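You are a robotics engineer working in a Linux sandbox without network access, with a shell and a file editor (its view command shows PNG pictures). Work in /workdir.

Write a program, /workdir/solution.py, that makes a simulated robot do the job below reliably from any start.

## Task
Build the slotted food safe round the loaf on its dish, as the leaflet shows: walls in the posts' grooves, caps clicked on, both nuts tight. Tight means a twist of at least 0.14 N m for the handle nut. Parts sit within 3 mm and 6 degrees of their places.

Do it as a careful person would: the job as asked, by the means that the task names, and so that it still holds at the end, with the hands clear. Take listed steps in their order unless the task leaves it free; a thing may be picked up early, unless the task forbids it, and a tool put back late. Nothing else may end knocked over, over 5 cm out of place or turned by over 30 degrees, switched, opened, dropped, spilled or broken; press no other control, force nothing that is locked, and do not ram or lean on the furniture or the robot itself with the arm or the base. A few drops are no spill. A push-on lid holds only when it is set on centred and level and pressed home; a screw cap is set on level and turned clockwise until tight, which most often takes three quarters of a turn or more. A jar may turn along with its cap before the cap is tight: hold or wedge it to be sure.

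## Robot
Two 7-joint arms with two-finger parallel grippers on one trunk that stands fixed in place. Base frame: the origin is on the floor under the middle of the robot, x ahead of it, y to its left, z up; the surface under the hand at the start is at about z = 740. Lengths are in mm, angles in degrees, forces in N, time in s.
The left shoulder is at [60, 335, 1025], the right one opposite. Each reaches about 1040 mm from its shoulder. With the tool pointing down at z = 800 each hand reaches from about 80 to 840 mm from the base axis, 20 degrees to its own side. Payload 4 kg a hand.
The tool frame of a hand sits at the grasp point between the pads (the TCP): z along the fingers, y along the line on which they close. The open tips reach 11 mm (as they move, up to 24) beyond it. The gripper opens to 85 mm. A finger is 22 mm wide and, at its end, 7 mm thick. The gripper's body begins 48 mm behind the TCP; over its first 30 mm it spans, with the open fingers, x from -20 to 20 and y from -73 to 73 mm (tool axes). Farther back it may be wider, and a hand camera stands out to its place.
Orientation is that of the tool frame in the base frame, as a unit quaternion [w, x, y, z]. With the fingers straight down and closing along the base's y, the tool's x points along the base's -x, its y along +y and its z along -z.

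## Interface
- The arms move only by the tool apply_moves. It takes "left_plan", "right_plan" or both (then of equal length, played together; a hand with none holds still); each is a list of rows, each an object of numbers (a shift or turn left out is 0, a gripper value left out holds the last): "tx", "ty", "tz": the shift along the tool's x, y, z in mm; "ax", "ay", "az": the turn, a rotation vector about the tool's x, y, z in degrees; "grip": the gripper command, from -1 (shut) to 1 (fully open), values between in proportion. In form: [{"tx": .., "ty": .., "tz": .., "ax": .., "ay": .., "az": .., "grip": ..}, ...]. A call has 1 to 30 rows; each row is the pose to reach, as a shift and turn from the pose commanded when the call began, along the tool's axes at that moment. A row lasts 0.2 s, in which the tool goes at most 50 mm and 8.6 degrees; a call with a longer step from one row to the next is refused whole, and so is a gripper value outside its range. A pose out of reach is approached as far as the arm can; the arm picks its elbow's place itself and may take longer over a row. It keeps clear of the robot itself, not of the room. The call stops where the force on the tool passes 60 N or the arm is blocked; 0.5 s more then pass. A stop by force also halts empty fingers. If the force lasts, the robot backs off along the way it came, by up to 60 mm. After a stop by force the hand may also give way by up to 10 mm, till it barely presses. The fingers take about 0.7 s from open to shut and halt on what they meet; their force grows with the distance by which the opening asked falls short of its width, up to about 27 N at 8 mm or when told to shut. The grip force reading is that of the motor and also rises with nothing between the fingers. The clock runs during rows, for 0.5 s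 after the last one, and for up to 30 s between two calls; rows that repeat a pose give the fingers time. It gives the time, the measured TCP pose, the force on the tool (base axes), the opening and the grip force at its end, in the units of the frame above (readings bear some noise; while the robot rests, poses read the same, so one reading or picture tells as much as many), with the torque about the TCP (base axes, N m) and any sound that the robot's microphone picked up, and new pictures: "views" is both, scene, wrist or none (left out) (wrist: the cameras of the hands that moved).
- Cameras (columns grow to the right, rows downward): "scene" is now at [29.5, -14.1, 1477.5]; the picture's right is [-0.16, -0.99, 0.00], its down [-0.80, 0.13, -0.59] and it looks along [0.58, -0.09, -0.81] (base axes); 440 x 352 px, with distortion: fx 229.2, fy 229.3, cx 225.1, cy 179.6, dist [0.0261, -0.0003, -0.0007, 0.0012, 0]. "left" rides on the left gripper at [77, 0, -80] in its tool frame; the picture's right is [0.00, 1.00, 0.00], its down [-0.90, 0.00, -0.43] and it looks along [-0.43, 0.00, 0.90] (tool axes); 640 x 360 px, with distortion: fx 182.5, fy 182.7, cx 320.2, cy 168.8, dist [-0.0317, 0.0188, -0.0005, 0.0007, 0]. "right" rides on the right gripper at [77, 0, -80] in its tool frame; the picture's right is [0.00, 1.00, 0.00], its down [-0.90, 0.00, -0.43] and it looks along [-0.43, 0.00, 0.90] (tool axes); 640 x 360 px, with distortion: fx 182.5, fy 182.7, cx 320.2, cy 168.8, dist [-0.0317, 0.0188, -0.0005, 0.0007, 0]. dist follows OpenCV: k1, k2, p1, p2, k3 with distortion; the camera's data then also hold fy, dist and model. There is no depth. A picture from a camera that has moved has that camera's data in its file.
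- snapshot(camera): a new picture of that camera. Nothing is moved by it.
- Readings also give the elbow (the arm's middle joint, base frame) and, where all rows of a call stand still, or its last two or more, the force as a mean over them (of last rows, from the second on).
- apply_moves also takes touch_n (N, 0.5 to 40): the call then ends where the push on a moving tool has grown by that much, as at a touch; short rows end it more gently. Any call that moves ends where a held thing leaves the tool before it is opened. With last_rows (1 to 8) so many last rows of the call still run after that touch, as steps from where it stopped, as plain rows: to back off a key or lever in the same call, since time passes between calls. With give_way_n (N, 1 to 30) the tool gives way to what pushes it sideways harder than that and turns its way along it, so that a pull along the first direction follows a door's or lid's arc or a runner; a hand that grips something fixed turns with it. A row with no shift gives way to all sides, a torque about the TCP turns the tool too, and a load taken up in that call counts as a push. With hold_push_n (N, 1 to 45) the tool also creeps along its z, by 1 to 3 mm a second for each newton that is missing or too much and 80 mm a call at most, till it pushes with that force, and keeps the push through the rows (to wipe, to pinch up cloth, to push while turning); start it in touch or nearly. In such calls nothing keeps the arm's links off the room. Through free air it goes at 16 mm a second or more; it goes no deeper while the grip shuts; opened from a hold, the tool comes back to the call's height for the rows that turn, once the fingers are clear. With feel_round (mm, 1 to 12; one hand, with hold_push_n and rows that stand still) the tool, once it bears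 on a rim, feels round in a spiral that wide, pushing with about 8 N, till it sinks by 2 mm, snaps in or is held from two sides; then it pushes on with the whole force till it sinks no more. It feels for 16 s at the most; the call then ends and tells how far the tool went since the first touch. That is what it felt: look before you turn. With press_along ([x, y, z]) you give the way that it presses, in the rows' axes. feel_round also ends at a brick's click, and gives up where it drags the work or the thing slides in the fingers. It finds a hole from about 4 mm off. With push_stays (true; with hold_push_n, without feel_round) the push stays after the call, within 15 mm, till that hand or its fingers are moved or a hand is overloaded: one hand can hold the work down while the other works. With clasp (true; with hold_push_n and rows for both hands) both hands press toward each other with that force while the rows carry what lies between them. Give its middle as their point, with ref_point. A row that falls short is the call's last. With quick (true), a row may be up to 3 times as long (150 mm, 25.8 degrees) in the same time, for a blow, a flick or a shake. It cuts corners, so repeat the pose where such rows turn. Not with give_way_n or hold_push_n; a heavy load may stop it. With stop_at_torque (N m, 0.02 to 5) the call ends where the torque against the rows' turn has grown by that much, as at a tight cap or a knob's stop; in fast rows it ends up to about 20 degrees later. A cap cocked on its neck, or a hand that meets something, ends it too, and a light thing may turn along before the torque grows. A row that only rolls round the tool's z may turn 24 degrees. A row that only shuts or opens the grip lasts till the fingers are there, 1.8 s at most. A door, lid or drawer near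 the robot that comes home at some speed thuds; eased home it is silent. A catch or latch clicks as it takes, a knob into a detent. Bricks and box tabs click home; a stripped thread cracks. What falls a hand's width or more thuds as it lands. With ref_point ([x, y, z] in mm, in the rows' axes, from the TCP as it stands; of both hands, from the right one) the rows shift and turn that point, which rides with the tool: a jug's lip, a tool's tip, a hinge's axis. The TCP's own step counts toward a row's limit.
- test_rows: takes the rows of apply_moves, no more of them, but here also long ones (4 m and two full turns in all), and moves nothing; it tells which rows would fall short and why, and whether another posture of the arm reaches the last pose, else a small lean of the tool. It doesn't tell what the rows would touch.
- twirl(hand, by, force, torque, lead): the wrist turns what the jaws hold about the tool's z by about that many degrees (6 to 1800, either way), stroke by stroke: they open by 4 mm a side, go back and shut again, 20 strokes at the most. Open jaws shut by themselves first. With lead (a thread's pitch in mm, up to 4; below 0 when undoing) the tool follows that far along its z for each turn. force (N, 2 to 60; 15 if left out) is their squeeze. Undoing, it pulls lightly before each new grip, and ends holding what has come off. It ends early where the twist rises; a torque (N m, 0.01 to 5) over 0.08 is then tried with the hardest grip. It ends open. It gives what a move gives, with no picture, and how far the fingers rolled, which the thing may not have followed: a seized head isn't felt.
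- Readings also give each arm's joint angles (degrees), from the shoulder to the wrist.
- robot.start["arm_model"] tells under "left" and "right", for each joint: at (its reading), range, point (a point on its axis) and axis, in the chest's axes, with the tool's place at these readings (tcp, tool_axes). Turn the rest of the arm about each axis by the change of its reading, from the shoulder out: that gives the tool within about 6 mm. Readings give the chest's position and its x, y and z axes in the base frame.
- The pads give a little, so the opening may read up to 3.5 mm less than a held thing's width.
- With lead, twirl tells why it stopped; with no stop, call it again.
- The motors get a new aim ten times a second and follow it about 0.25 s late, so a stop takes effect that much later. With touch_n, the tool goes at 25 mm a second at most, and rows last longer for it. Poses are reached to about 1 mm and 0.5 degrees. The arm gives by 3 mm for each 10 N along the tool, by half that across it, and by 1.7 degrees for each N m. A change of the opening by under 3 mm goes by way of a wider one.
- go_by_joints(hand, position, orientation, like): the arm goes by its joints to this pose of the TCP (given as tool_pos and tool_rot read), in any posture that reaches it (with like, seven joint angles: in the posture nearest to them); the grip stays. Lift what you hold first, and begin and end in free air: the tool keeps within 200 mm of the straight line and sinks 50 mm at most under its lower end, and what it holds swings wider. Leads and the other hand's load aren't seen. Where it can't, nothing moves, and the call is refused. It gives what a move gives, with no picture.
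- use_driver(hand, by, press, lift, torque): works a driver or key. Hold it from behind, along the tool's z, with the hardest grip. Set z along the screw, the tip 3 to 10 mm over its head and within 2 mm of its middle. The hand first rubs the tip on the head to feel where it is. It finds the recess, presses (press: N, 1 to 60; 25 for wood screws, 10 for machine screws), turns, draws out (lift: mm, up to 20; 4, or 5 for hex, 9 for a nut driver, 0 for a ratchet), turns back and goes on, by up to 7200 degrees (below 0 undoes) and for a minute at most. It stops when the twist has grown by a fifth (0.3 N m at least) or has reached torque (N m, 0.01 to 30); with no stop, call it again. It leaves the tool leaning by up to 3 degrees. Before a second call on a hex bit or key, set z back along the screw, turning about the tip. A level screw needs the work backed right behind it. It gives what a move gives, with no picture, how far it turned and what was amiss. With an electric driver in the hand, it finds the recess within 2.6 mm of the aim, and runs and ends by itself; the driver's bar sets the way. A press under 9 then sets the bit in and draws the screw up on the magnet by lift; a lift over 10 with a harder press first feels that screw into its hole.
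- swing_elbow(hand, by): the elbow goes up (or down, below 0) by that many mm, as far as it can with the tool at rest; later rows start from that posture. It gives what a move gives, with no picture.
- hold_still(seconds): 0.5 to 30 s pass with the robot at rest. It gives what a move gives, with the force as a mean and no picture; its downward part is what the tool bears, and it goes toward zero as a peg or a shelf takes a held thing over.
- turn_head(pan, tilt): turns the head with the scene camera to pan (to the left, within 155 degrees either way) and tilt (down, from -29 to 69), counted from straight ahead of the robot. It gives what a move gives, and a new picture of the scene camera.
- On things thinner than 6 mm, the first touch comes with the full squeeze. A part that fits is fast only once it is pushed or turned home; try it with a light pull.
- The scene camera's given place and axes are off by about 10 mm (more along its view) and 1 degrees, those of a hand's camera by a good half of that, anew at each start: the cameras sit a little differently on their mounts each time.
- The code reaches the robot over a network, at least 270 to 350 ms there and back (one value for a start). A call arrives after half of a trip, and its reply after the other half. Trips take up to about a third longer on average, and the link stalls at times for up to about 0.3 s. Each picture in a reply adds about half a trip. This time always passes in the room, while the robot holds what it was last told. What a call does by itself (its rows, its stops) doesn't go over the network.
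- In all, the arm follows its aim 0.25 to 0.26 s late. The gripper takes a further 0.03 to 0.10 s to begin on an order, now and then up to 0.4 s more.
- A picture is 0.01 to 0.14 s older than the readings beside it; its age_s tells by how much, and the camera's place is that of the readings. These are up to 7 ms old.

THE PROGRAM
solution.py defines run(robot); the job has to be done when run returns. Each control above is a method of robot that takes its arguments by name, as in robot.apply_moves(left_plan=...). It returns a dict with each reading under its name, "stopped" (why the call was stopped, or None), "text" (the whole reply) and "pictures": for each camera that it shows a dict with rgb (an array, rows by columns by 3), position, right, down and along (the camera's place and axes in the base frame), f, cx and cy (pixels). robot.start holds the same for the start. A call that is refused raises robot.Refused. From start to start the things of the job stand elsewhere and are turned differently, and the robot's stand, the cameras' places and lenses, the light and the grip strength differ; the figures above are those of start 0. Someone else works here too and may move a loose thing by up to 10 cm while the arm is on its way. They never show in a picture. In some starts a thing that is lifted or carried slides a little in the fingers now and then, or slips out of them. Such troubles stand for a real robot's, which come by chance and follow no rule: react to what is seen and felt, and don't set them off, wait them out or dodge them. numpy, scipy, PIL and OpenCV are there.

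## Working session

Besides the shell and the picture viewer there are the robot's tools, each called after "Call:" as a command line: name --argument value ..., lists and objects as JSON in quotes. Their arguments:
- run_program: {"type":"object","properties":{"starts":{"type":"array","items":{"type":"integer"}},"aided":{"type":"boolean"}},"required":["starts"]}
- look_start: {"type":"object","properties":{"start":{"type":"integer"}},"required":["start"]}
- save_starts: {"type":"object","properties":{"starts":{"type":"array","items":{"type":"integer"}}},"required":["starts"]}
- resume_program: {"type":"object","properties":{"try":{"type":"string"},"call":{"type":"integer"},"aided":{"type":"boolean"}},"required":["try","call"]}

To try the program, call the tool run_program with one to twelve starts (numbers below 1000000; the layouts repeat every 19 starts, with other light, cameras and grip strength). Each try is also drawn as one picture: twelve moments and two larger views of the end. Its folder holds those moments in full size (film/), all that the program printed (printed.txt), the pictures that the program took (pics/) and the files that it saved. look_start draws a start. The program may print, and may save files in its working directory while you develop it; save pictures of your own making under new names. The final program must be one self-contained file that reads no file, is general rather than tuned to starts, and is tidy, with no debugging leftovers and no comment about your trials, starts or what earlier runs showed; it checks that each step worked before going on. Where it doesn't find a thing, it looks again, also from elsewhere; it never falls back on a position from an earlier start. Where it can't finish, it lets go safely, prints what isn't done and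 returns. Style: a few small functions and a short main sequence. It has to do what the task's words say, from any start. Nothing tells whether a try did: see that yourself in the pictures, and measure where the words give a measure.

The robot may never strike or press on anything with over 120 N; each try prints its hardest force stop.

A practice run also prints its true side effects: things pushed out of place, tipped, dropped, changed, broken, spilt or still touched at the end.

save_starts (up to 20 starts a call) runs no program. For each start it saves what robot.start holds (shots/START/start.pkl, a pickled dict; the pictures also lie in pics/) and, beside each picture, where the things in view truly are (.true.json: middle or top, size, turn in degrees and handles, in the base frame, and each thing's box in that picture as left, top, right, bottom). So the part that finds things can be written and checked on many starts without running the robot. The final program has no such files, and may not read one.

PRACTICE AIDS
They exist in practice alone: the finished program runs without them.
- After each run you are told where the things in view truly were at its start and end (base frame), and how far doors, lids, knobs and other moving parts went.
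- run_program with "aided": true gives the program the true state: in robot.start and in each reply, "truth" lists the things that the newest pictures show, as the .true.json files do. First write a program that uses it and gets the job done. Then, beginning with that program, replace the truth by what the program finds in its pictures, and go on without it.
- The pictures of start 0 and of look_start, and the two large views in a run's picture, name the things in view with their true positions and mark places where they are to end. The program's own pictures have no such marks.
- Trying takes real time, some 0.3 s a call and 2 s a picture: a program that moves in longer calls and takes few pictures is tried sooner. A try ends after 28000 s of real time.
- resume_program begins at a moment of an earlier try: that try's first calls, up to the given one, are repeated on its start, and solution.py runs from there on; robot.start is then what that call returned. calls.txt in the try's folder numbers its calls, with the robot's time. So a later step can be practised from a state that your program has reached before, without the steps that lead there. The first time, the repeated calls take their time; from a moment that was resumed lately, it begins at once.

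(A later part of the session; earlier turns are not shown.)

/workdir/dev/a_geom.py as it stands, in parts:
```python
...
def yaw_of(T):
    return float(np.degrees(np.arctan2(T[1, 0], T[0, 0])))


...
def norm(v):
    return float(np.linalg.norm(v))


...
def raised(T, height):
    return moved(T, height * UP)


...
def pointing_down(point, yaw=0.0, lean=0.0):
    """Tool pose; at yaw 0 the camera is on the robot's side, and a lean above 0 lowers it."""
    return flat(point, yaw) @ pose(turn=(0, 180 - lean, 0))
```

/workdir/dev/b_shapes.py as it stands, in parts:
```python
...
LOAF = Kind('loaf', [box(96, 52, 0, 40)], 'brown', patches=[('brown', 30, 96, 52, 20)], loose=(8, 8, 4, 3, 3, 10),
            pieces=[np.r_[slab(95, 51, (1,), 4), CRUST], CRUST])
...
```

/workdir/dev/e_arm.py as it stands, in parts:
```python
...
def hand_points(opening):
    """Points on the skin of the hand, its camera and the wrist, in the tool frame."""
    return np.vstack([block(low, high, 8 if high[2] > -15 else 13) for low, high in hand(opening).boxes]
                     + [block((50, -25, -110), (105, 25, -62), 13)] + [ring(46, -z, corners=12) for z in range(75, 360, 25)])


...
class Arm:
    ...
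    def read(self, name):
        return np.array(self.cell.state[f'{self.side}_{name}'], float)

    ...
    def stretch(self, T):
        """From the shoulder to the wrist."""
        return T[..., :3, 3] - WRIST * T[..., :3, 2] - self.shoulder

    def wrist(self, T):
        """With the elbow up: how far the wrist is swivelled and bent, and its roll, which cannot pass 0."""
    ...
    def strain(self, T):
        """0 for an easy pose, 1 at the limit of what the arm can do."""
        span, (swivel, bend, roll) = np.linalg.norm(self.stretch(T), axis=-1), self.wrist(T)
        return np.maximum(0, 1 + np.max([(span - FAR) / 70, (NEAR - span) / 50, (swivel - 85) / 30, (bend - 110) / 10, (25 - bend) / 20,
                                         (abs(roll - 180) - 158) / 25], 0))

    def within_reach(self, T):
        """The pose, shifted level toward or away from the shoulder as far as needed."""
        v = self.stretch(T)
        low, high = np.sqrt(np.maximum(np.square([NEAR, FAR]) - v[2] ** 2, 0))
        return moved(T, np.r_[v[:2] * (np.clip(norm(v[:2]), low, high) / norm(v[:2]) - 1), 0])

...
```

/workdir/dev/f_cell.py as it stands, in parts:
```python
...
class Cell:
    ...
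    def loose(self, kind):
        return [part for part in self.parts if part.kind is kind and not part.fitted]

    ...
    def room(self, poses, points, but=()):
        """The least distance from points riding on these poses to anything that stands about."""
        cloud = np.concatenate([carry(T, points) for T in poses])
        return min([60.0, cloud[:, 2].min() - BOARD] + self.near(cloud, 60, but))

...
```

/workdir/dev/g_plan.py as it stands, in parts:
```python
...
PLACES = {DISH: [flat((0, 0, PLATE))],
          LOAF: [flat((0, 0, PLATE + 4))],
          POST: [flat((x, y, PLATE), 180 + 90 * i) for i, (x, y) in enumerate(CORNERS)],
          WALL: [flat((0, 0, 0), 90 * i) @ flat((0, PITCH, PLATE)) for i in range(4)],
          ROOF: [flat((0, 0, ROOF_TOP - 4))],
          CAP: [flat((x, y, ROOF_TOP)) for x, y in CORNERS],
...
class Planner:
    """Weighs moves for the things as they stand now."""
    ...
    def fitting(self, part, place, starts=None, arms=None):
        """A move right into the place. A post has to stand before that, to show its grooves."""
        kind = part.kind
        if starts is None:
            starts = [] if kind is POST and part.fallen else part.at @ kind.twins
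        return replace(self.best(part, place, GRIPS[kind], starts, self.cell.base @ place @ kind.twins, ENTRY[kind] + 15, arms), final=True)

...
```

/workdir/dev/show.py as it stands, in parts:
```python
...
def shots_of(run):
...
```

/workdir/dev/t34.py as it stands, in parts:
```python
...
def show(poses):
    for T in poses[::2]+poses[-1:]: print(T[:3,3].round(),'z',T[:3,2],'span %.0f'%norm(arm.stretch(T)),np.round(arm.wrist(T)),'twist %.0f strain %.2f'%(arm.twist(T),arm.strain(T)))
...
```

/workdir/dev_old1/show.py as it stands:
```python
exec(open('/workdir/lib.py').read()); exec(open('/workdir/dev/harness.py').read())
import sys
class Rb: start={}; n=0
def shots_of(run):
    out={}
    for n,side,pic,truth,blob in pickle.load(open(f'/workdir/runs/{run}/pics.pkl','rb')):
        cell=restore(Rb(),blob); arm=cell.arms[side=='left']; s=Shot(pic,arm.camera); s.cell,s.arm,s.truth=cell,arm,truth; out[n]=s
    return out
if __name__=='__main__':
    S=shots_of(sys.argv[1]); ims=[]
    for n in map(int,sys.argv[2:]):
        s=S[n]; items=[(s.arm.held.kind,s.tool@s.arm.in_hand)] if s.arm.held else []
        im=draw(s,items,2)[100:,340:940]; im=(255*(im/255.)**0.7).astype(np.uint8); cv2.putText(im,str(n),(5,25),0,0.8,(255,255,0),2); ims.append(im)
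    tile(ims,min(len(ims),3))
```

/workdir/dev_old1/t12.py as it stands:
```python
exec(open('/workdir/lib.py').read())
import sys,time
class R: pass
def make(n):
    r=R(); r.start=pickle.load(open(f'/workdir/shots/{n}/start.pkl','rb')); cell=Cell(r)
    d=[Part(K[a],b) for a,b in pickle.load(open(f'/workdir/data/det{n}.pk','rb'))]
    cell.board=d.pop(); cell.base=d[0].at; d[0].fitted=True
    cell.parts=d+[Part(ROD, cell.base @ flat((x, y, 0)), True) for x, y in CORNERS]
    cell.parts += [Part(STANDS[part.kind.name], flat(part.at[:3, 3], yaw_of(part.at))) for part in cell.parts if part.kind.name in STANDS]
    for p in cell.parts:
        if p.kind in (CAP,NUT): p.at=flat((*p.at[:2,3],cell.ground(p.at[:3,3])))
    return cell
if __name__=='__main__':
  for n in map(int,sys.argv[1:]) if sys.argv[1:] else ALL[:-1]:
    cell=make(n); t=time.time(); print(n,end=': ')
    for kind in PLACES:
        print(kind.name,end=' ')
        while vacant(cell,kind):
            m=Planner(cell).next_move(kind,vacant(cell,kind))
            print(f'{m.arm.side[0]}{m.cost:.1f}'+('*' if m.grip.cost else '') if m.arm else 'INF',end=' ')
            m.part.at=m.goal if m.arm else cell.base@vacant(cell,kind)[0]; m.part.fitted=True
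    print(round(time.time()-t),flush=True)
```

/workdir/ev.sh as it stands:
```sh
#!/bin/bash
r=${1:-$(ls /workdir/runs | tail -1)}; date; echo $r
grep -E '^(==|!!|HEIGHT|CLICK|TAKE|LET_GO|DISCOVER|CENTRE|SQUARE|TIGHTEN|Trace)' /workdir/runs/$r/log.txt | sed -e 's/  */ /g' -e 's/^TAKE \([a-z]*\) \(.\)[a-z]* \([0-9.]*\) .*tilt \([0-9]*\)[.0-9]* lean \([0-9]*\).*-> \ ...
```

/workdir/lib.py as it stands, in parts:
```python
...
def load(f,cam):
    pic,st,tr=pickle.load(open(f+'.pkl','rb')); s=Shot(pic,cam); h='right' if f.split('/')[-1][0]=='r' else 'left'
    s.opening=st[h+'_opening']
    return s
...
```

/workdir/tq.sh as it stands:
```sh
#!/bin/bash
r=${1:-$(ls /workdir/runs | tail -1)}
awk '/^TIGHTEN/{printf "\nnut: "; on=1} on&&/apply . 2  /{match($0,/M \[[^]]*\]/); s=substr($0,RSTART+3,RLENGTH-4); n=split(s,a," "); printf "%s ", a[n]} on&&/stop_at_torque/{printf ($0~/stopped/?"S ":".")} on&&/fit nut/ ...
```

Call:
run_program --starts '[150]'

```text
start 150: the program ran to its end; ended at 1062 s after 389 calls; force stops 0; side effects: none; picture: runs/036_start150/film.png
truly, at the start (base frame, mm): cake dish middle [329.0, -189.0, 758.0], turned -50.0 degrees; carrot cake loaf middle [371.0, -417.0, 770.0], turned 83.0 degrees; corner post middle [337.0, 80.0, 792.0], turned -90.0 degrees; corner post middle [337.0, 22.0, 792.0], turned 180.0 degrees; corner post middle [337.0, -36.0, 792.0], turned 90.0 degrees; corner post middle [337.0, -94.0, 792.0], turned 0.0 degrees; slotted wall middle [319.0, 320.0, 792.0], turned -90.0 degrees; slotted wall middle [364.0, 320.0, 792.0], turned -90.0 degrees; slotted wall middle [409.0, 320.0, 792.0], turned -90.0 degrees; slotted wall middle [454.0, 320.0, 792.0], turned -90.0 degrees; slotted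 roof middle [537.0, -255.0, 761.0], turned -87.0 degrees; bow handle middle [390.0, 57.0, 776.0], turned 90.0 degrees; rod cap middle [442.0, 223.0, 758.0], turned 16.0 degrees; rod cap middle [520.0, 104.0, 758.0], turned -49.0 degrees; rod cap middle [643.0, 442.0, 748.0], turned -82.0 degrees; rod cap middle [583.0, 333.0, 758.0], turned 176.0 degrees
truly, at the end (base frame, mm): cake dish middle [521.0, -18.0, 770.0], turned -91.0 degrees; carrot cake loaf middle [521.0, -18.0, 786.0], turned -91.0 degrees; corner post middle [446.0, 58.0, 804.0], turned -91.0 degrees; corner post middle [594.0, -95.0, 804.0], turned 89.0 degrees; corner post middle [444.0, -92.0, 804.0], turned -1.0 degrees; slotted wall middle [595.0, -20.0, 804.0], turned 89.0 degrees; slotted wall middle [445.0, -18.0, 804.0], turned -91.0 degrees; slotted wall middle [519.0, -94.0, 804.0], turned 179.0 degrees; slotted wall middle [521.0, 56.0, 804.0], turned 179.0 degrees; slotted roof middle [520.0, -18.0, 858.0], turned -91.0 degrees; bow handle middle [521.0, -19.0, 877.0], turned 89.0 degrees; rod cap middle [594.0, -95.0, 859.0], turned 29.0 degrees; rod cap middle [447.0, 58.0, 859.0], turned -35.0 degrees; rod cap middle [597.0, 55.0, 859.0], turned -84.0 degrees; rod cap middle [444.0, -92.0, 859.0], turned 160.0 degrees; handle nut middle [519.0, -80.0, 863.0], turned 121.0 degrees
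```

```bash
cd /workdir && ./ev.sh; ./tq.sh
```

```text
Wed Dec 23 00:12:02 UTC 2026
036_start150
dish l c0.47 t0 l0>0  h-0.44 #45 w250
 loaf r c2.12 t0 l20>20  h0.20 #67 w366
 CENTRE [ 0. 0. 16. 0. 0. 180.] #71 w379
 post r c0.18 t0 l0>0  h-0.61 #83 w452
 post r c0.27 t0 l0>0  h-0.31 #96 w535
 post r c0.39 t0 l10>10  h-0.15 #109 w618
 post l c0.25 t0 l0>0  h-0.56 #126 w751
 wall l c0.14 t2 l2>0  h-0.47 #140 w850
 wall l c0.52 t0 l20>20  h-1.85 #154 w955
 wall l c0.30 t5 l5>0  h-1.01 #169 w1064
 wall l c0.55 t5 l20>20  h-1.56 #185 w1194
 SQUARE [ 75. 75. 12. 0. 0. 180.] #188 w1208
 SQUARE [ 75. -75. 12. 0. 0. 90.] #190 w1215
 SQUARE [-75. -75. 12. 0. 0. -0.] #193 w1236
 SQUARE [-75. 75. 12. -0. -0. -90.] #195 w1244
 roof r c0.17 t0 l0>0  h0.64 #211 w1330
 cap l c1.22 t0 l0>0  h-0.80 CLICK True #228 w1445
 cap l c1.21 t0 l0>0  h-0.54 CLICK True #243 w1540
 cap r c1.68 t0 l0>0  h0.16 CLICK True #261 w1658
 cap l c2.12 t0 l12>12  h-0.64 CLICK True #279 w1783
 handle l c0.99 t0 l24>24  h-0.85 #297 w1894
 nut l c0.78 t0 l12>12  h0.21 #312 w1998
 nut r c4.94 t0 l24>24  h-0.04 #329 w2133
 TIGHTEN [-62. -0. 113. 0. 0. 180.] #359 w2814
 TIGHTEN [ 62. -0. 113. 0. 0. -0.] #388 w3437
 #389 w3448
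 
nut: at [519.5 -80.9 862.6] .........S 0.17 0.13 0.19 0.22 0.2 0.14 0.1 -0.02 0.02 0.09 0.28 -0.03 at [519.3 -80.5 856.7] 
nut: at [521.9  43.2 862.1] .........S 0.11 0.12 0.08 0. -0.03 0.02 0.15 0.13 0.22 0.27 0. at [521.4  42.9 856.3] 
```

View /workdir/runs/036_start150/film.png

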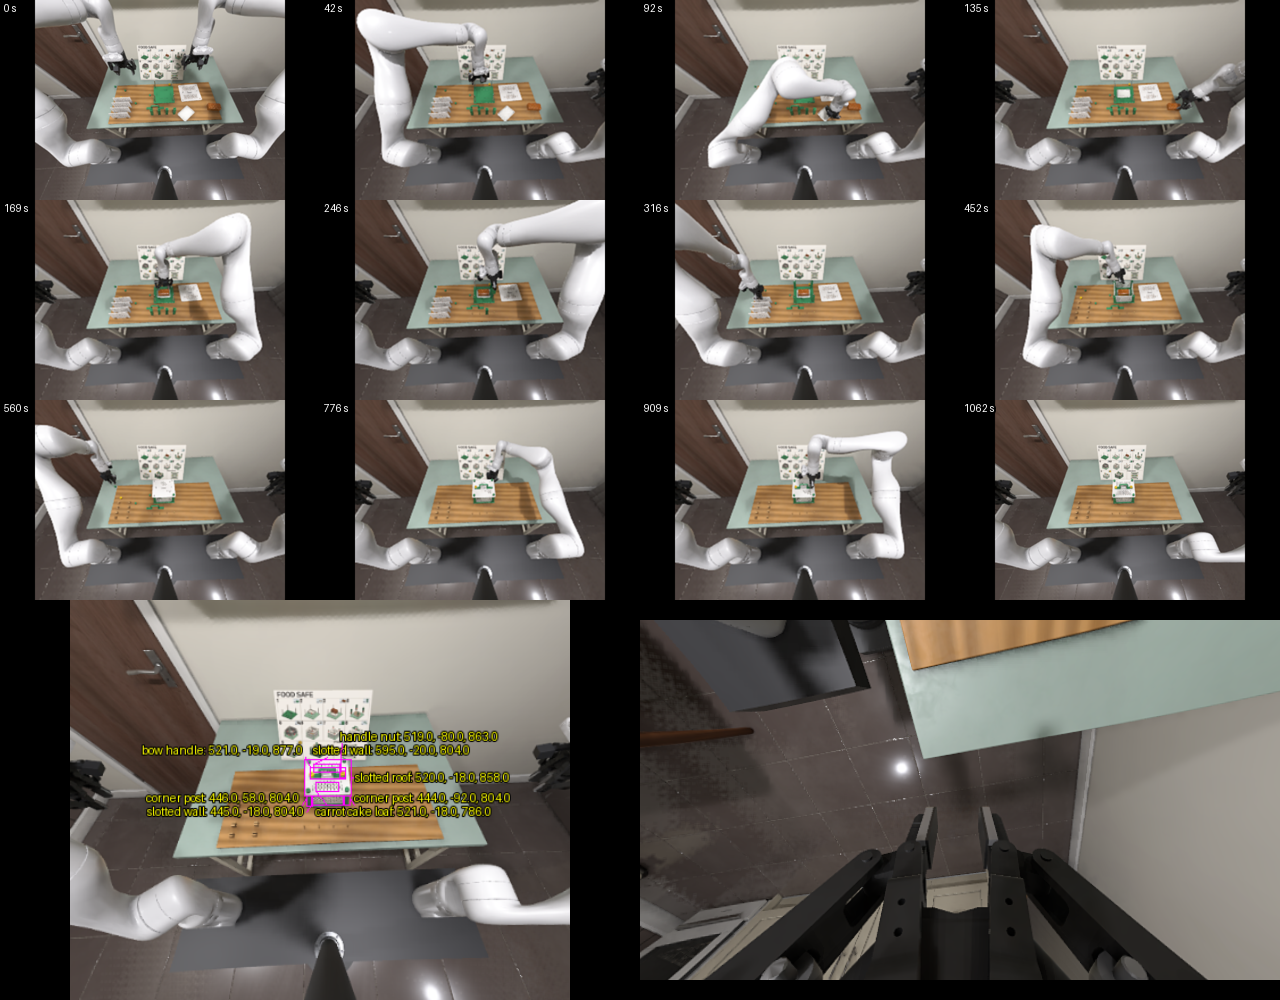

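Call:
run_program --starts '[151,139]'

```text
start 151: the program ran to its end; ended at 571 s after 237 calls; force stops 0; side effects: none; picture: runs/037_start151/film.png
truly, at the start (base frame, mm): cake dish middle [297.0, -290.0, 758.0], turned -70.0 degrees; carrot cake loaf middle [245.0, -439.0, 770.0], turned -99.0 degrees; corner post middle [287.0, -20.0, 792.0], turned -90.0 degrees; corner post middle [287.0, -78.0, 792.0], turned -180.0 degrees; corner post middle [287.0, -136.0, 792.0], turned 90.0 degrees; corner post middle [287.0, -194.0, 792.0], turned 0.0 degrees; slotted wall middle [269.0, 220.0, 792.0], turned -90.0 degrees; slotted wall middle [314.0, 220.0, 792.0], turned -90.0 degrees; slotted wall middle [359.0, 220.0, 792.0], turned -90.0 degrees; slotted wall middle [404.0, 220.0, 792.0], turned -90.0 degrees; slotted roof middle [487.0, -355.0, 761.0], turned -87.0 degrees; bow handle middle [493.0, 150.0, 776.0], turned -65.0 degrees; rod cap middle [561.0, 49.0, 758.0], turned -80.0 degrees; rod cap middle [472.0, -4.0, 758.0], turned -42.0 degrees; rod cap middle [299.0, 70.0, 758.0], turned -136.0 degrees; rod cap middle [257.0, 97.0, 758.0], turned -103.0 degrees
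truly, at the end (base frame, mm): cake dish middle [473.0, -118.0, 770.0], turned -90.0 degrees; carrot cake loaf middle [245.0, -439.0, 770.0], turned -99.0 degrees; corner post middle [287.0, -20.0, 792.0], turned -90.0 degrees; corner post middle [287.0, -78.0, 792.0], turned -180.0 degrees; corner post middle [287.0, -136.0, 792.0], turned 90.0 degrees; corner post middle [287.0, -194.0, 792.0], turned 0.0 degrees; slotted wall middle [269.0, 220.0, 792.0], turned -90.0 degrees; slotted wall middle [314.0, 220.0, 792.0], turned -90.0 degrees; slotted wall middle [359.0, 220.0, 792.0], turned -90.0 degrees; slotted wall middle [404.0, 220.0, 792.0], turned -90.0 degrees; slotted roof middle [487.0, -355.0, 761.0], turned -87.0 degrees; bow handle middle [493.0, 150.0, 776.0], turned -65.0 degrees; rod cap middle [561.0, 49.0, 758.0], turned -80.0 degrees; rod cap middle [472.0, -4.0, 758.0], turned -42.0 degrees; rod cap middle [299.0, 70.0, 758.0], turned -136.0 degrees; handle nut middle [214.0, -88.0, 751.0], turned -29.0 degrees
Trouble: the loaf is not where it was seen
Trouble: the loaf is not where it was seen
Trouble: the loaf is not where it was seen
Trouble: a loaf is nowhere to be seen
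Trouble: a loaf is nowhere to be seen
Trouble: a loaf is nowhere to be seen
Trouble: a loaf is nowhere to be seen
Not done: loaf, post, wall, roof, cap, handle, nut (a loaf is nowhere to be seen)

start 139: the program ran to its end; ended at 1303 s after 474 calls; force stops 0; side effects: none; picture: runs/037_start139/film.png
truly, at the start (base frame, mm): cake dish middle [397.0, -270.0, 758.0], turned -86.0 degrees; carrot cake loaf middle [480.0, -486.0, 770.0], turned 47.0 degrees; corner post middle [387.0, 30.0, 792.0], turned -90.0 degrees; corner post middle [387.0, -28.0, 792.0], turned 180.0 degrees; corner post middle [387.0, -86.0, 792.0], turned 90.0 degrees; corner post middle [387.0, -144.0, 792.0], turned 0.0 degrees; slotted wall middle [369.0, 270.0, 792.0], turned -90.0 degrees; slotted wall middle [414.0, 270.0, 792.0], turned -90.0 degrees; slotted wall middle [459.0, 270.0, 792.0], turned -90.0 degrees; slotted wall middle [504.0, 270.0, 792.0], turned -90.0 degrees; slotted roof middle [587.0, -305.0, 761.0], turned -87.0 degrees; bow handle middle [542.0, 69.0, 776.0], turned -9.0 degrees; rod cap middle [721.0, 374.0, 748.0], turned 81.0 degrees; rod cap middle [721.0, 198.0, 748.0], turned 130.0 degrees; rod cap middle [477.0, 402.0, 748.0], turned 154.0 degrees; rod cap middle [358.0, 73.0, 758.0], turned -35.0 degrees
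truly, at the end (base frame, mm): cake dish middle [575.0, -67.0, 770.0], turned -91.0 degrees; carrot cake loaf middle [574.0, -69.0, 786.0], turned -92.0 degrees; corner post middle [501.0, 10.0, 804.0], turned -92.0 degrees; corner post middle [497.0, -141.0, 804.0], turned -1.0 degrees; slotted wall middle [650.0, -69.0, 804.0], turned -92.0 degrees; slotted wall middle [499.0, -66.0, 804.0], turned -91.0 degrees; slotted roof middle [574.0, -68.0, 858.0], turned -92.0 degrees; bow handle middle [575.0, -69.0, 877.0], turned 88.0 degrees; rod cap middle [497.0, -141.0, 859.0], turned 69.0 degrees; rod cap middle [501.0, 9.0, 859.0], turned 128.0 degrees; handle nut middle [576.0, -6.0, 863.0], turned 173.0 degrees; handle nut middle [572.0, -130.0, 863.0], turned 79.0 degrees
Trouble: the cap does not go in
```

```bash
cd /workdir && ./ev.sh 037_start139; ./tq.sh 037_start139; grep -E 'SIGHT|fit loaf|DISCOVER|look|TROUBLE' runs/037_start151/log.txt | cut -c1-170 | sed -n 10,75p; cat dev/show.py
```

```text
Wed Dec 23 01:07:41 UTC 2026
037_start139
dish l c0.77 t0 l10>10  h-0.30 #45 w254
 loaf r c1.07 t0 l0>0  h-1.95 #66 w369
 CENTRE [ 0. -0. 16. 0. 0. -0.] #70 w383
 post r c0.25 t0 l0>0  h0.09 #82 w461
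 post r c0.31 t0 l0>0  h-0.88 #95 w551
 post r c0.38 t0 l10>10  h0.24 #108 w625
 post r c0.76 t0 l10>10  h-1.30 #121 w708
 wall l c0.03 t2 l2>0  h0.68 #137 w802
 wall l c0.06 t2 l2>0  h0.41 #150 w869
 wall l c0.50 t2 l20>20  h0.80 #164 w938
 wall r c0.24 t2 l10>10  h3.36 #183 w1035
 SQUARE [-75. -75. 12. 0. 0. -0.] #189 w1056
 SQUARE [ 75. 75. 12. 0. 0. 180.] #192 w1065
 SQUARE [ 75. -75. 12. 0. 0. 90.] #201 w1100
 SQUARE [-75. 75. 12. -0. -0. -90.] #203 w1106
 roof r c0.00 t0 l0>0  h0.10 #219 w1183
 cap r c1.28 t0 l0>0  h-0.46 CLICK True #234 w1263
 cap l c1.65 t0 l0>0  h-0.96 CLICK True #250 w1345
 cap l c1.93 t0 l0>0  h-0.06 CLICK True #265 w1414
 cap l c4.52 t180 l30>42 STOP #278 w1470
 cap l c2.97 t46 l22>24  h6.85 h6.66 h5.23 h7.20 !! TROUBLE in put the cap does not go in LET_GO cap r c4.91 t89 l17>57 STOP #348 w1936
 cap r c2.07 t0 l12>12  h-0.23 CLICK True #364 w2009
 handle l c0.62 t0 l15>15  h1.99 #382 w2096
 nut l c0.48 t0 l0>0  h-0.45 #397 w2163
 nut l c4.34 t90 l55>35 STOP #411 w2238
 nut r c0.26 t0 l0>0  h-0.75 #427 w2299
 TIGHTEN [-62. 0. 113. 0. 0. 180.] #451 w2703
 TIGHTEN [ 62. 0. 113. 0. 0. 180.] #473 w3057
 #474 w3064
 
nut: at [ 572.2 -130.8  861.2] .........S 0.11 0.1 0.15 0.22 0.27 0.03 at [ 571.9 -130.6  855.5] 
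nut: at [576.6  -6.8 862. ] .........S 0.14 0.25 0.25 0. at [575.9  -7.2 856. ] 
#23 look left
#25 look left
#27 look left
SIGHT dish left 0.78 [ 297.5 -289.8  751.2]
#29 look left
#31 look left
#37 look left
#39 look left
#44 look left
SIGHT loaf right 2.43 [ 246.  -438.6  751. ]
!! TROUBLE in sight the loaf is not where it was seen
#48 look right
#50 look right
#52 look right
#56 look right
#58 look right
#60 look right
DISCOVER loaf 3 cpu 4 [ 244.7 -438.4  770. ] tilt 0.00 yaw 80.99
SIGHT loaf right 2.14 [ 244.7 -438.4  750. ]
!! TROUBLE in sight the loaf is not where it was seen
#63 look right
#65 look right
#67 look right
#69 look right
#71 look right
#73 look right
DISCOVER loaf 3 cpu 3 [ 245.3 -438.7  770. ] tilt 0.00 yaw 80.82
SIGHT loaf right 2.15 [ 245.3 -438.7  750. ]
!! TROUBLE in sight the loaf is not where it was seen
#76 look right
#78 look right
#80 look right
#82 look right
#84 look right
#86 look right
DISCOVER loaf 3 cpu 3 nothing
#89 look right
#91 look right
#93 look right
#95 look right
#97 look right
#99 look right
#102 look left
#104 look left
#106 look left
#108 look left
#110 look left
#112 look left
DISCOVER loaf 15 cpu 9 nothing
!! TROUBLE in bring a loaf is nowhere to be seen
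#116 look right
#118 look right
#120 look right
#124 look right
#126 look right
#128 look right
DISCOVER loaf 3 cpu 5 nothing
#130 look right
#132 look right
#134 look right
#136 look right
#138 look right
#140 look right
#143 look left
#145 look left
#147 look left
exec(open('/workdir/lib.py').read()); exec(open('/workdir/dev/harness.py').read())
import sys,re
class Rb: start={}; n=0
def true_of(s,kind,T): return versus(s.truth,kind,T)
def shots_of(run):
    out={}; ops={}; op={}
    for l in open(f'/workdir/runs/{run}/log.txt'):
        m=re.match(r'#(\d+) t\d+ \S+ ([lr]) .* op ([\d.]+)',l)
        if m: op[m[2]]=float(m[3])
        m=re.match(r'#(\d+) look (.)',l)
        if m: ops[int(m[1])]=op.get(m[2],85)
    for n,side,pic,truth,blob in pickle.load(open(f'/workdir/runs/{run}/pics.pkl','rb')):
        if pic['rgb'].ndim<3: pic['rgb']=cv2.imdecode(pic['rgb'],1)
        cell=restore(Rb(),blob); arm=cell.arms[side=='left']; s=Shot(pic,arm.camera); s.cell,s.arm,s.truth=cell,arm,truth; out[n]=s
        if arm.held: arm.held.at=s.tool@arm.in_hand
        s.things=[Part(p.kind,p.at,p.fitted) for p in cell.parts]+[Part(hand(round(ops.get(n,85))),s.tool)]
    return out
if __name__=='__main__':
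    S=shots_of(sys.argv[1]); ims=[]
    for n in map(int,sys.argv[2:]):
        s=S[n]; items=[(s.arm.held.kind,s.tool@s.arm.in_hand)] if s.arm.held else []
        im=draw(s,items,2)[100:,340:940]; im=(255*(im/255.)**0.7).astype(np.uint8); cv2.putText(im,str(n),(5,25),0,0.8,(255,255,0),2); ims.append(im)
    tile(ims,min(len(ims),3))
```

View /workdir/runs/037_start139/film.png

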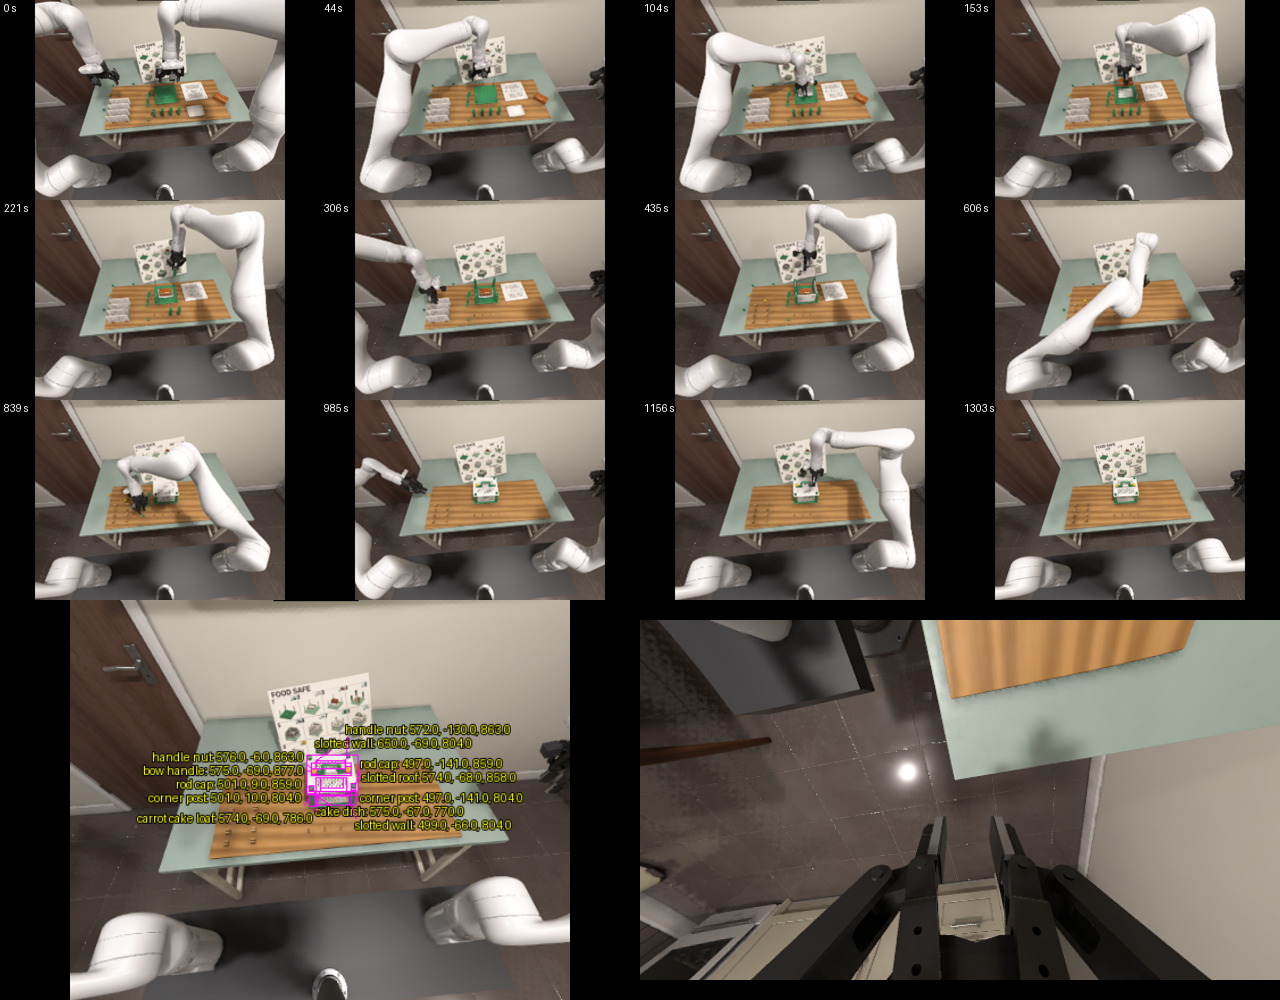

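```bash
cd /workdir && cat > dev/t42.py <<'EOF'
exec(open('/workdir/dev/show.py').read().split("if __name__")[0])
S=shots_of('037_start151'); s=S[48]; cell=S[44].cell
cell.state=pickle.load(open(glob.glob('/workdir/shots/*/start.pkl')[0],'rb'))
arm=cell.arms[0]; loaf=cell.loose(LOAF)[0]
m=Planner(cell).fitting(loaf,PLACES[LOAF][0]); print(m.cost,m.arm.side,m.grip.cost)
hover=raised(m.start@m.grip.tool,45); print(hover[:3,3],arm.shoulder,norm(arm.stretch(hover)),arm.wrist(hover),arm.strain(hover))
for turn in range(0,360,60):
    T=arm.within_reach(pointing_down(hover[:3,3],yaw_of(hover)+turn)); print(turn,T[:3,3],norm(arm.stretch(T)),np.round(arm.wrist(T)),arm.strain(T),cell.room([T],hand_points(70)))
for z in (790,820,850,900,950,1000,1050):
    print(z,[ (d,round(float(arm.strain(pointing_down(arm.shoulder*(1,1,0)+(d,0,z),90))),2)) for d in range(140,361,20)])
EOF
head -20 lib.py | cut -c1-200; OMP_NUM_THREADS=1 python3 -c "import glob; exec(open('dev/t42.py').read())"
```

```text
import pickle,glob
exec(''.join(open(f).read() for f in sorted(glob.glob('/workdir/dev/[a-h]_*.py'))))
np.set_printoptions(precision=2, suppress=True, linewidth=160)
def load(f,cam):
    pic,st,tr=pickle.load(open(f+'.pkl','rb')); s=Shot(pic,cam); h='right' if f.split('/')[-1][0]=='r' else 'left'
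    s.opening=st[h+'_opening']
    return s
def vec(T): return np.r_[T[:3,3],turn_of(T)]
def draw(shot,items,scale=3,box=None,pad=25):
    im=cv2.resize(shot.rgb.astype(np.uint8)[...,::-1],None,fx=scale,fy=scale,interpolation=cv2.INTER_CUBIC); U=[]
    for kind,T in items:
        for c in list(kind.pieces)+list(kind.holes):
            for u in outline(shot,c,T)[1]:
                U.append(u); cv2.circle(im,tuple(np.round((u+.5)*scale-.5).astype(int)),1,(255,0,255),-1)
    if box=='auto' and U:
        U=np.array(U); lo=np.maximum(U.min(0)-pad,0).astype(int)*scale; hi=(U.max(0)+pad).astype(int)*scale
        im=im[lo[1]:hi[1],lo[0]:hi[0]]
    return np.ascontiguousarray(im[::-1,::-1])
def tile(ims,cols,fn='/workdir/v/a.png',size=None):
    if size: ims=[cv2.resize(i,None,fx=min(size[0]/i.shape[1],size[1]/i.shape[0]),fy=min(size[0]/i.shape[1],size[1]/i.shape[0]),interpolation=cv2.INTER_AREA) for i in ims]
2.259473970780867 right 0.6
[ 244.27 -444.54  831.95] [  56.1 -333.9 1024.9] 316.9595975877055 (np.float64(27.723445904759185), np.float64(46.95968546418022), np.float64(164.37019574338584)) 0.0
0 [ 261.47 -454.65  831.95] 265.0 [  0.  23. 292.] 1.0901771679642853 24.932118271364857
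60 [ 261.47 -454.65  831.95] 265.0 [  0.  23. 352.] 1.5608070258267754 23.96820548296909
120 [ 261.47 -454.65  831.95] 265.0 [ 0. 23. 52.] 1.0901771679642853 24.16613428581877
180 [ 261.47 -454.65  831.95] 265.00000000000006 [  0.  23. 112.] 1.0901771679642842 24.932118271364857
240 [ 261.47 -454.65  831.95] 265.00000000000006 [  0.  23. 172.] 1.090177167964284 23.96820548296909
300 [ 261.47 -454.65  831.95] 265.00000000000006 [  0.  23. 232.] 1.0901771679642842 24.16613428581877
790 [(140, 4.17), (160, 4.17), (180, 2.41), (200, 2.03), (220, 1.8), (240, 1.67), (260, 1.54), (280, 1.42), (300, 1.3), (320, 1.19), (340, 1.07), (360, 0.96)]
820 [(140, 2.81), (160, 2.48), (180, 2.14), (200, 1.79), (220, 1.43), (240, 1.25), (260, 1.16), (280, 1.06), (300, 0.97), (320, 0.87), (340, 0.78), (360, 0.68)]
850 [(140, 2.42), (160, 2.12), (180, 1.81), (200, 1.48), (220, 1.15), (240, 0.84), (260, 0.77), (280, 0.7), (300, 0.63), (320, 0.56), (340, 0.48), (360, 0.39)]
900 [(140, 1.67), (160, 1.42), (180, 1.15), (200, 0.86), (220, 0.56), (240, 0.25), (260, 0.15), (280, 0.12), (300, 0.08), (320, 0.03), (340, 0.0), (360, 0.0)]
950 [(140, 0.84), (160, 0.63), (180, 0.39), (200, 0.14), (220, 0.0), (240, 0.0), (260, 0.0), (280, 0.0), (300, 0.0), (320, 0.0), (340, 0.0), (360, 0.0)]
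1000 [(140, 0.0), (160, 0.0), (180, 0.0), (200, 0.0), (220, 0.0), (240, 0.0), (260, 0.0), (280, 0.0), (300, 0.0), (320, 0.0), (340, 0.0), (360, 0.0)]
1050 [(140, 0.0), (160, 0.0), (180, 0.0), (200, 0.0), (220, 0.0), (240, 0.0), (260, 0.0), (280, 0.0), (300, 0.0), (320, 0.0), (340, 0.0), (360, 0.0)]
```

```bash
cd /workdir && cat dev/t12.py | cut -c1-250; sed -n '/CK 278/,/CK 348/p' runs/037_start139/log.txt | grep -vE 'apply . [0-9]+  \[' | cut -c1-190 | head -60
```

```text
exec(open('/workdir/lib.py').read())
import sys,time
class R: pass
TUMB={2:[(CAP,(730.4,279.7,748),(0,0,-1)),(NUT,(310.1,-156.2,746),UP)],3:[(NUT,(258.5,217.5,746),UP)],4:[(NUT,(211.5,175,750.7),(-.54,-.04,.84))],5:[(NUT,(260,-77.3,750.3),(1,.05,0))],
 6:[(CAP,(477.5,402.4,748),(0,0,-1)),(NUT,(610,385,750.2),(.04,1,0))],18:[(NUT,(214.4,-88.4,751.1),(-.62,0,.78))],9:[(NUT,(209.5,-104.2,746),UP)]}
def make(n):
    r=R(); r.start=pickle.load(open(f'/workdir/shots/{n}/start.pkl','rb')); cell=Cell(r)
    d=[Part(K[a],b) for a,b in pickle.load(open(f'/workdir/data/det{n}.pk','rb'))]
    cell.board=d.pop(); cell.base=d[0].at; d[0].fitted=True
    cell.parts=d+[Part(ROD, cell.base @ flat((x, y, 0)), True) for x, y in CORNERS]
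    cell.parts += [Part(STANDS[part.kind.name], flat(part.at[:3, 3], yaw_of(part.at))) for part in cell.parts if part.kind.name in STANDS]
    for p in cell.parts:
        if p.kind in KIT: p.at=cell.guess(p.kind,p.at)
    return cell
def tumble(cell,n):
    for k,mid,ax in TUMB.get(n,[]):
        p=min(cell.loose(k),key=lambda p:gap(p.at,flat(mid))); ax=np.array(ax,float)
        p.at=cell.settled(k,flat(mid,np.degrees(np.arctan2(ax[1],ax[0])))@pose(turn=(0,between(ax,UP),0))@pose(-UP*k.size[2]/2))
if __name__=='__main__':
  for n in map(int,sys.argv[1:]) if sys.argv[1:] else ALL[:-1]:
    cell=make(n); tumble(cell,n); t=time.time(); print(n,end=': ')
    for kind in PLACES:
        print(kind.name,end=' '); k=0
        while vacant(cell,kind):
            m=Planner(cell).next_move(kind,vacant(cell,kind)); m=Planner(cell).way(m.part,m.place); k+=1
            print(f'{m.arm.side[0]}{m.cost:.1f}'+('*' if m.grip.cost else '')+(f'[>{tilt_of(m.goal):.0f} lean {180-tilt_of(m.start@m.grip.tool):.0f},{180-tilt_of(m.goal@m.grip.tool):.0f}]' if not m.final else '') if m.arm else 'INF',end=' ')
            if m.arm and not m.final and k<8:
                g=m.goal; m.part.at=flat((*g[:2,3],BOARD),yaw_of(g)) if tilt_of(g)<30 else kind.resting(turned(g,g[:3,1]*(90-tilt_of(g))*np.sign(np.cross(UP,g[:3,2])@g[:3,1]),g[:3,3]),BOARD); continue
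            m.part.at=m.goal if m.arm and k<8 else cell.base@vacant(cell,kind)[0]; m.part.fitted=True
    print(round(time.time()-t),flush=True)
== CK 278 cap wall 1470 cpu 53
SIGHT cap left 4.20 [391.9 110.6 762. ]
#280 look left
#282 look left
   tumbled cap share 0.75 73 mid [393.3 113.2 759.6] was [395.7 117.2 759.6] tilt 46.94 yaw 42.07
TAKE cap left 2.97 grip 0.48 [389.  109.2 755.8] tilt 46.94 lean 22.94 ->  [ 75. -75. 101.   0.   0.  -0.] lean 24.00
#284 t700 apply l 11 {'touch_n': 6} [398.6 118.7 779.4] F [ 0.4 -0.7  0. ] M [-0.01 -0.01  0.01] op 29.70 0.00  e [-0.9  0.2 -0.2] 0.1
#289 look left
   fit cap share 0.66 35 shift [-0.  -2.   0.4] turn [-1.1  0.  -0. ] at [644.6   5.3 877.4] yaw 89.97
   fit cap share 0.71 35 shift [-0.  -1.9  0.3] turn [-1.  0. -0.] at [644.6   5.3 877.3] yaw 89.97
   fit roof share 1.00 180 shift [ 1.2 -0.3 -0. ] turn [0. 0. 0.] at [571.8 -68.1 847. ] yaw -90.00
#290 t714 apply l 4 {'touch_n': 3} [646.1  15.2 893.3] F [0.7 0.7 0.2] M [-0.01  0.01 -0.02] op 16.80 37.90  e [-0.8 -1.1  0.3] 0.4
   off [-0.82 -1.1 ]
#291 t716 apply l 13 {'touch_n': 6} [646.5  15.3 893.1] F [0.1 0.4 0.6] M [-0.06  0.03  0.03] op 16.80 38.20 stopped in row 5 (left hand): TOUCH e [-0.4 -1.   0.1] 0.6
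#292 t722 apply l 3 {'hold_push_n': 10, 'feel_round': 3, 'press_along': [-0.3895560581885691, 3.992856179280187e-17, 0.9210027565260502]} [640.   11.7 885.1] F [-0.8  0.2  1. ] M [ 0.04 -0.0
   TEXT left joints allow a turn about the tool's z of: [130.0, -280.0] | the left tool went since the first touch: [-6.5, -3.7, -7.7] | stopped in row 3 (left hand): it sank and bears again
#293 t724 apply l 9 {'touch_n': 6} [640.1  11.  885.3] F [-0.9  0.   0.5] M [0.01 0.01 0.  ] op 16.80 37.90 stopped in row 4 (left hand): TOUCH e [ 0.1 -0.7  0.2] 0.7
HEIGHT 6.85 off [-6.82 -5.3 ]
#296 t728 go_by l   [640.3  11.7 904.1] F [-0.1  0.2 -0.1] M [-0.02 -0.03 -0.01] op 16.80 37.50 
#297 look left
   fit cap share 0.69 35 shift [-0.  -0.   0.2] turn [ 0.4 -0.   0. ] at [640.3   2.2 878.2] yaw 89.87
   fit cap share 0.67 36 shift [-0.  -0.1  0.3] turn [ 0.1 -0.   0. ] at [640.3   2.1 878.4] yaw 89.87
   fit cap share 0.67 36 shift [-0.  -0.2  0.9] turn [ 0.1 -0.   0. ] at [640.3   2.  879. ] yaw 89.87
   fit roof share 0.97 181 shift [ 2.1  1.4 -0. ] turn [ 0.   0.  -1.2] at [573.9 -66.7 847. ] yaw -91.16
#298 t731 apply l 5 {'touch_n': 3} [650.4  16.9 893.2] F [ 1.2 -0.1  0. ] M [ 0.01  0.01 -0.01] op 16.80 38.30 stopped in row 5 (left hand): TOUCH e [-0.3  0.5 -0. ] 0.3
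   off [-0.38  0.62]
#300 t734 apply l 14 {'touch_n': 6} [651.6  18.6 890.3] F [-0.3  3.3  2.5] M [ 0.07  0.01 -0.04] op 16.80 37.80 stopped in row 6 (left hand): TOUCH e [0.9 2.2 0. ] 0.4
#301 t737 apply l 3 {'hold_push_n': 10, 'feel_round': 3, 'press_along': [-0.39554832476670065, 4.004214042084943e-17, 0.9184451659049959]} [650.7  23.4 885.1] F [-0.8  1.   1.3] M [ 0.    0.
   TEXT left joints allow a turn about the tool's z of: [130.0, -280.0] | the left tool went since the first touch: [-0.7, 4.6, -5.0] | stopped in row 3 (left hand): it sank and bears again,
#302 t739 apply l 9 {'touch_n': 6} [651.2  23.8 884.9] F [-0.3  1.   1.7] M [-0.03  0.01 -0.03] op 16.80 37.80 stopped in row 4 (left hand): TOUCH e [0.5 0.4 0. ] 0.4
HEIGHT 6.66 off [0.52 7.42]
#305 look left
   fit cap share 0.69 36 shift [-0. -0. -0.] turn [ 0.2 -0.   0. ] at [650.5  13.8 877.7] yaw 88.99
   fit cap share 0.69 36 shift [-0. -0. -0.] turn [ 0.2 -0.   0. ] at [650.5  13.8 877.6] yaw 88.99
   fit cap share 0.72 36 shift [-0.  -0.1  0.3] turn [ 0.4 -0.   0. ] at [650.5  13.7 878. ] yaw 89.00
   fit roof share 0.99 184 shift [ 0.1 -0.1  0. ] turn [ 0.   0.  -0.2] at [574.  -66.8 847. ] yaw -91.33
#306 t744 apply l 5 {'touch_n': 3} [651.3  15.1 893.3] F [0.  0.5 1.3] M [-0.01  0.02 -0.01] op 16.80 37.10  e [ 0.2 -1.   0.5] 0.5
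   off [ 0.17 -1.05]
#307 t746 apply l 13 {'touch_n': 6} [651.3  15.3 893.3] F [-1.2  0.2  0.8] M [0.03 0.01 0.03] op 16.80 38.30 stopped in row 4 (left hand): TOUCH e [ 0.2 -0.8  0.5] 0.5
#308 t752 apply l 3 {'hold_push_n': 10, 'feel_round': 3, 'press_along': [-0.39904707771228953, 4.165016686152133e-17, 0.9169304388934203]} [655.1  23.9 883.5] F [0.  1.7 1.8] M [-0.01  0.04 
   TEXT left joints allow a turn about the tool's z of: [130.0, -280.0] | the left tool went since the first touch: [3.7, 8.7, -9.4] | stopped in row 3 (left hand): it sank and bears again, 
#309 t753 apply l 8 {'touch_n': 6} [655.3  23.9 883.5] F [-1.   0.3 -0.1] M [0.   0.05 0.01] op 16.80 38.00 stopped in row 4 (left hand): TOUCH e [0.2 0.  0. ] 1.1
HEIGHT 5.23 off [4.17 7.75]
#312 t757 go_by l   [655.   23.7 903.6] F [-1.   1.4  0.7] M [ 0.01  0.02 -0.02] op 16.80 38.20 
#313 look left
   fit cap share 0.71 35 shift [-0.  -0.   0.3] turn [-0.6  0.  -0. ] at [654.5  14.1 878.4] yaw 88.88
   fit cap share 0.71 35 shift [-0.  -0.   0.3] turn [-0.6  0.  -0. ] at [654.5  14.1 878.4] yaw 88.88
   fit roof share 0.99 187 shift [ 0.1  0.2 -0. ] turn [ 0.   0.  -0.1] at [574.1 -66.7 847. ] yaw -91.48
#314 t760 apply l 5 {'touch_n': 3} [651.3  15.7 893.2] F [-0.2 -0.3  0.8] M [ 0.    0.04 -0.01] op 16.80 37.40  e [-0.1 -0.1  0.7] 0.4
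   off [-0.14 -0.15]
#315 t762 apply l 13 {'touch_n': 6} [651.5  15.6 893. ] F [ 0.2 -0.6  1.4] M [-0.03  0.01  0.  ] op 16.80 37.90 stopped in row 5 (left hand): TOUCH e [ 0.1 -0.2  0.5] 0.5
#316 t767 apply l 3 {'hold_push_n': 10, 'feel_round': 3, 'press_along': [-0.38899004475077925, 4.1633778937989494e-17, 0.9212419579484997]} [649.6  22.8 885.2] F [ 0.  -0.1  1.8] M [-0.02 -0
   TEXT left joints allow a turn about the tool's z of: [130.0, -280.0] | the left tool went since the first touch: [-2.4, 7.4, -7.8] | stopped in row 3 (left hand): it sank and bears again,
#317 t769 apply l 9 {'touch_n': 6} [650.1  23.  885.2] F [-0.2 -0.5  1.1] M [ 0.   -0.01 -0.01] op 16.80 38.10 stopped in row 4 (left hand): TOUCH e [0.5 0.2 0. ] 0.6
HEIGHT 7.20 off [-1.34  7.15]
!! TROUBLE in put the cap does not go in
SET_DOWN [389.  109.2 755.8]
#321 t779 go_by l   [398.  117.  810.7] F [-0.8  0.7  0.5] M [-0.02  0.    0.02] op 16.80 37.70 
#322 t780 apply l 2 {'touch_n': 3} [397.9 117.4 800.1] F [-0.4  0.1 -0.7] M [-0.03 -0.02  0.02] op 16.80 38.10  e [-0.1  0.3 -0.3] 0.2
#323 t783 apply l 13 {'touch_n': 6} [398.  116.8 779. ] F [0.3 0.9 0.6] M [ 0.01 -0.01  0.  ] op 16.80 38.30 stopped in row 12 (left hand): TOUCH e [ 0.  -0.3 -0. ] 0.2
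```

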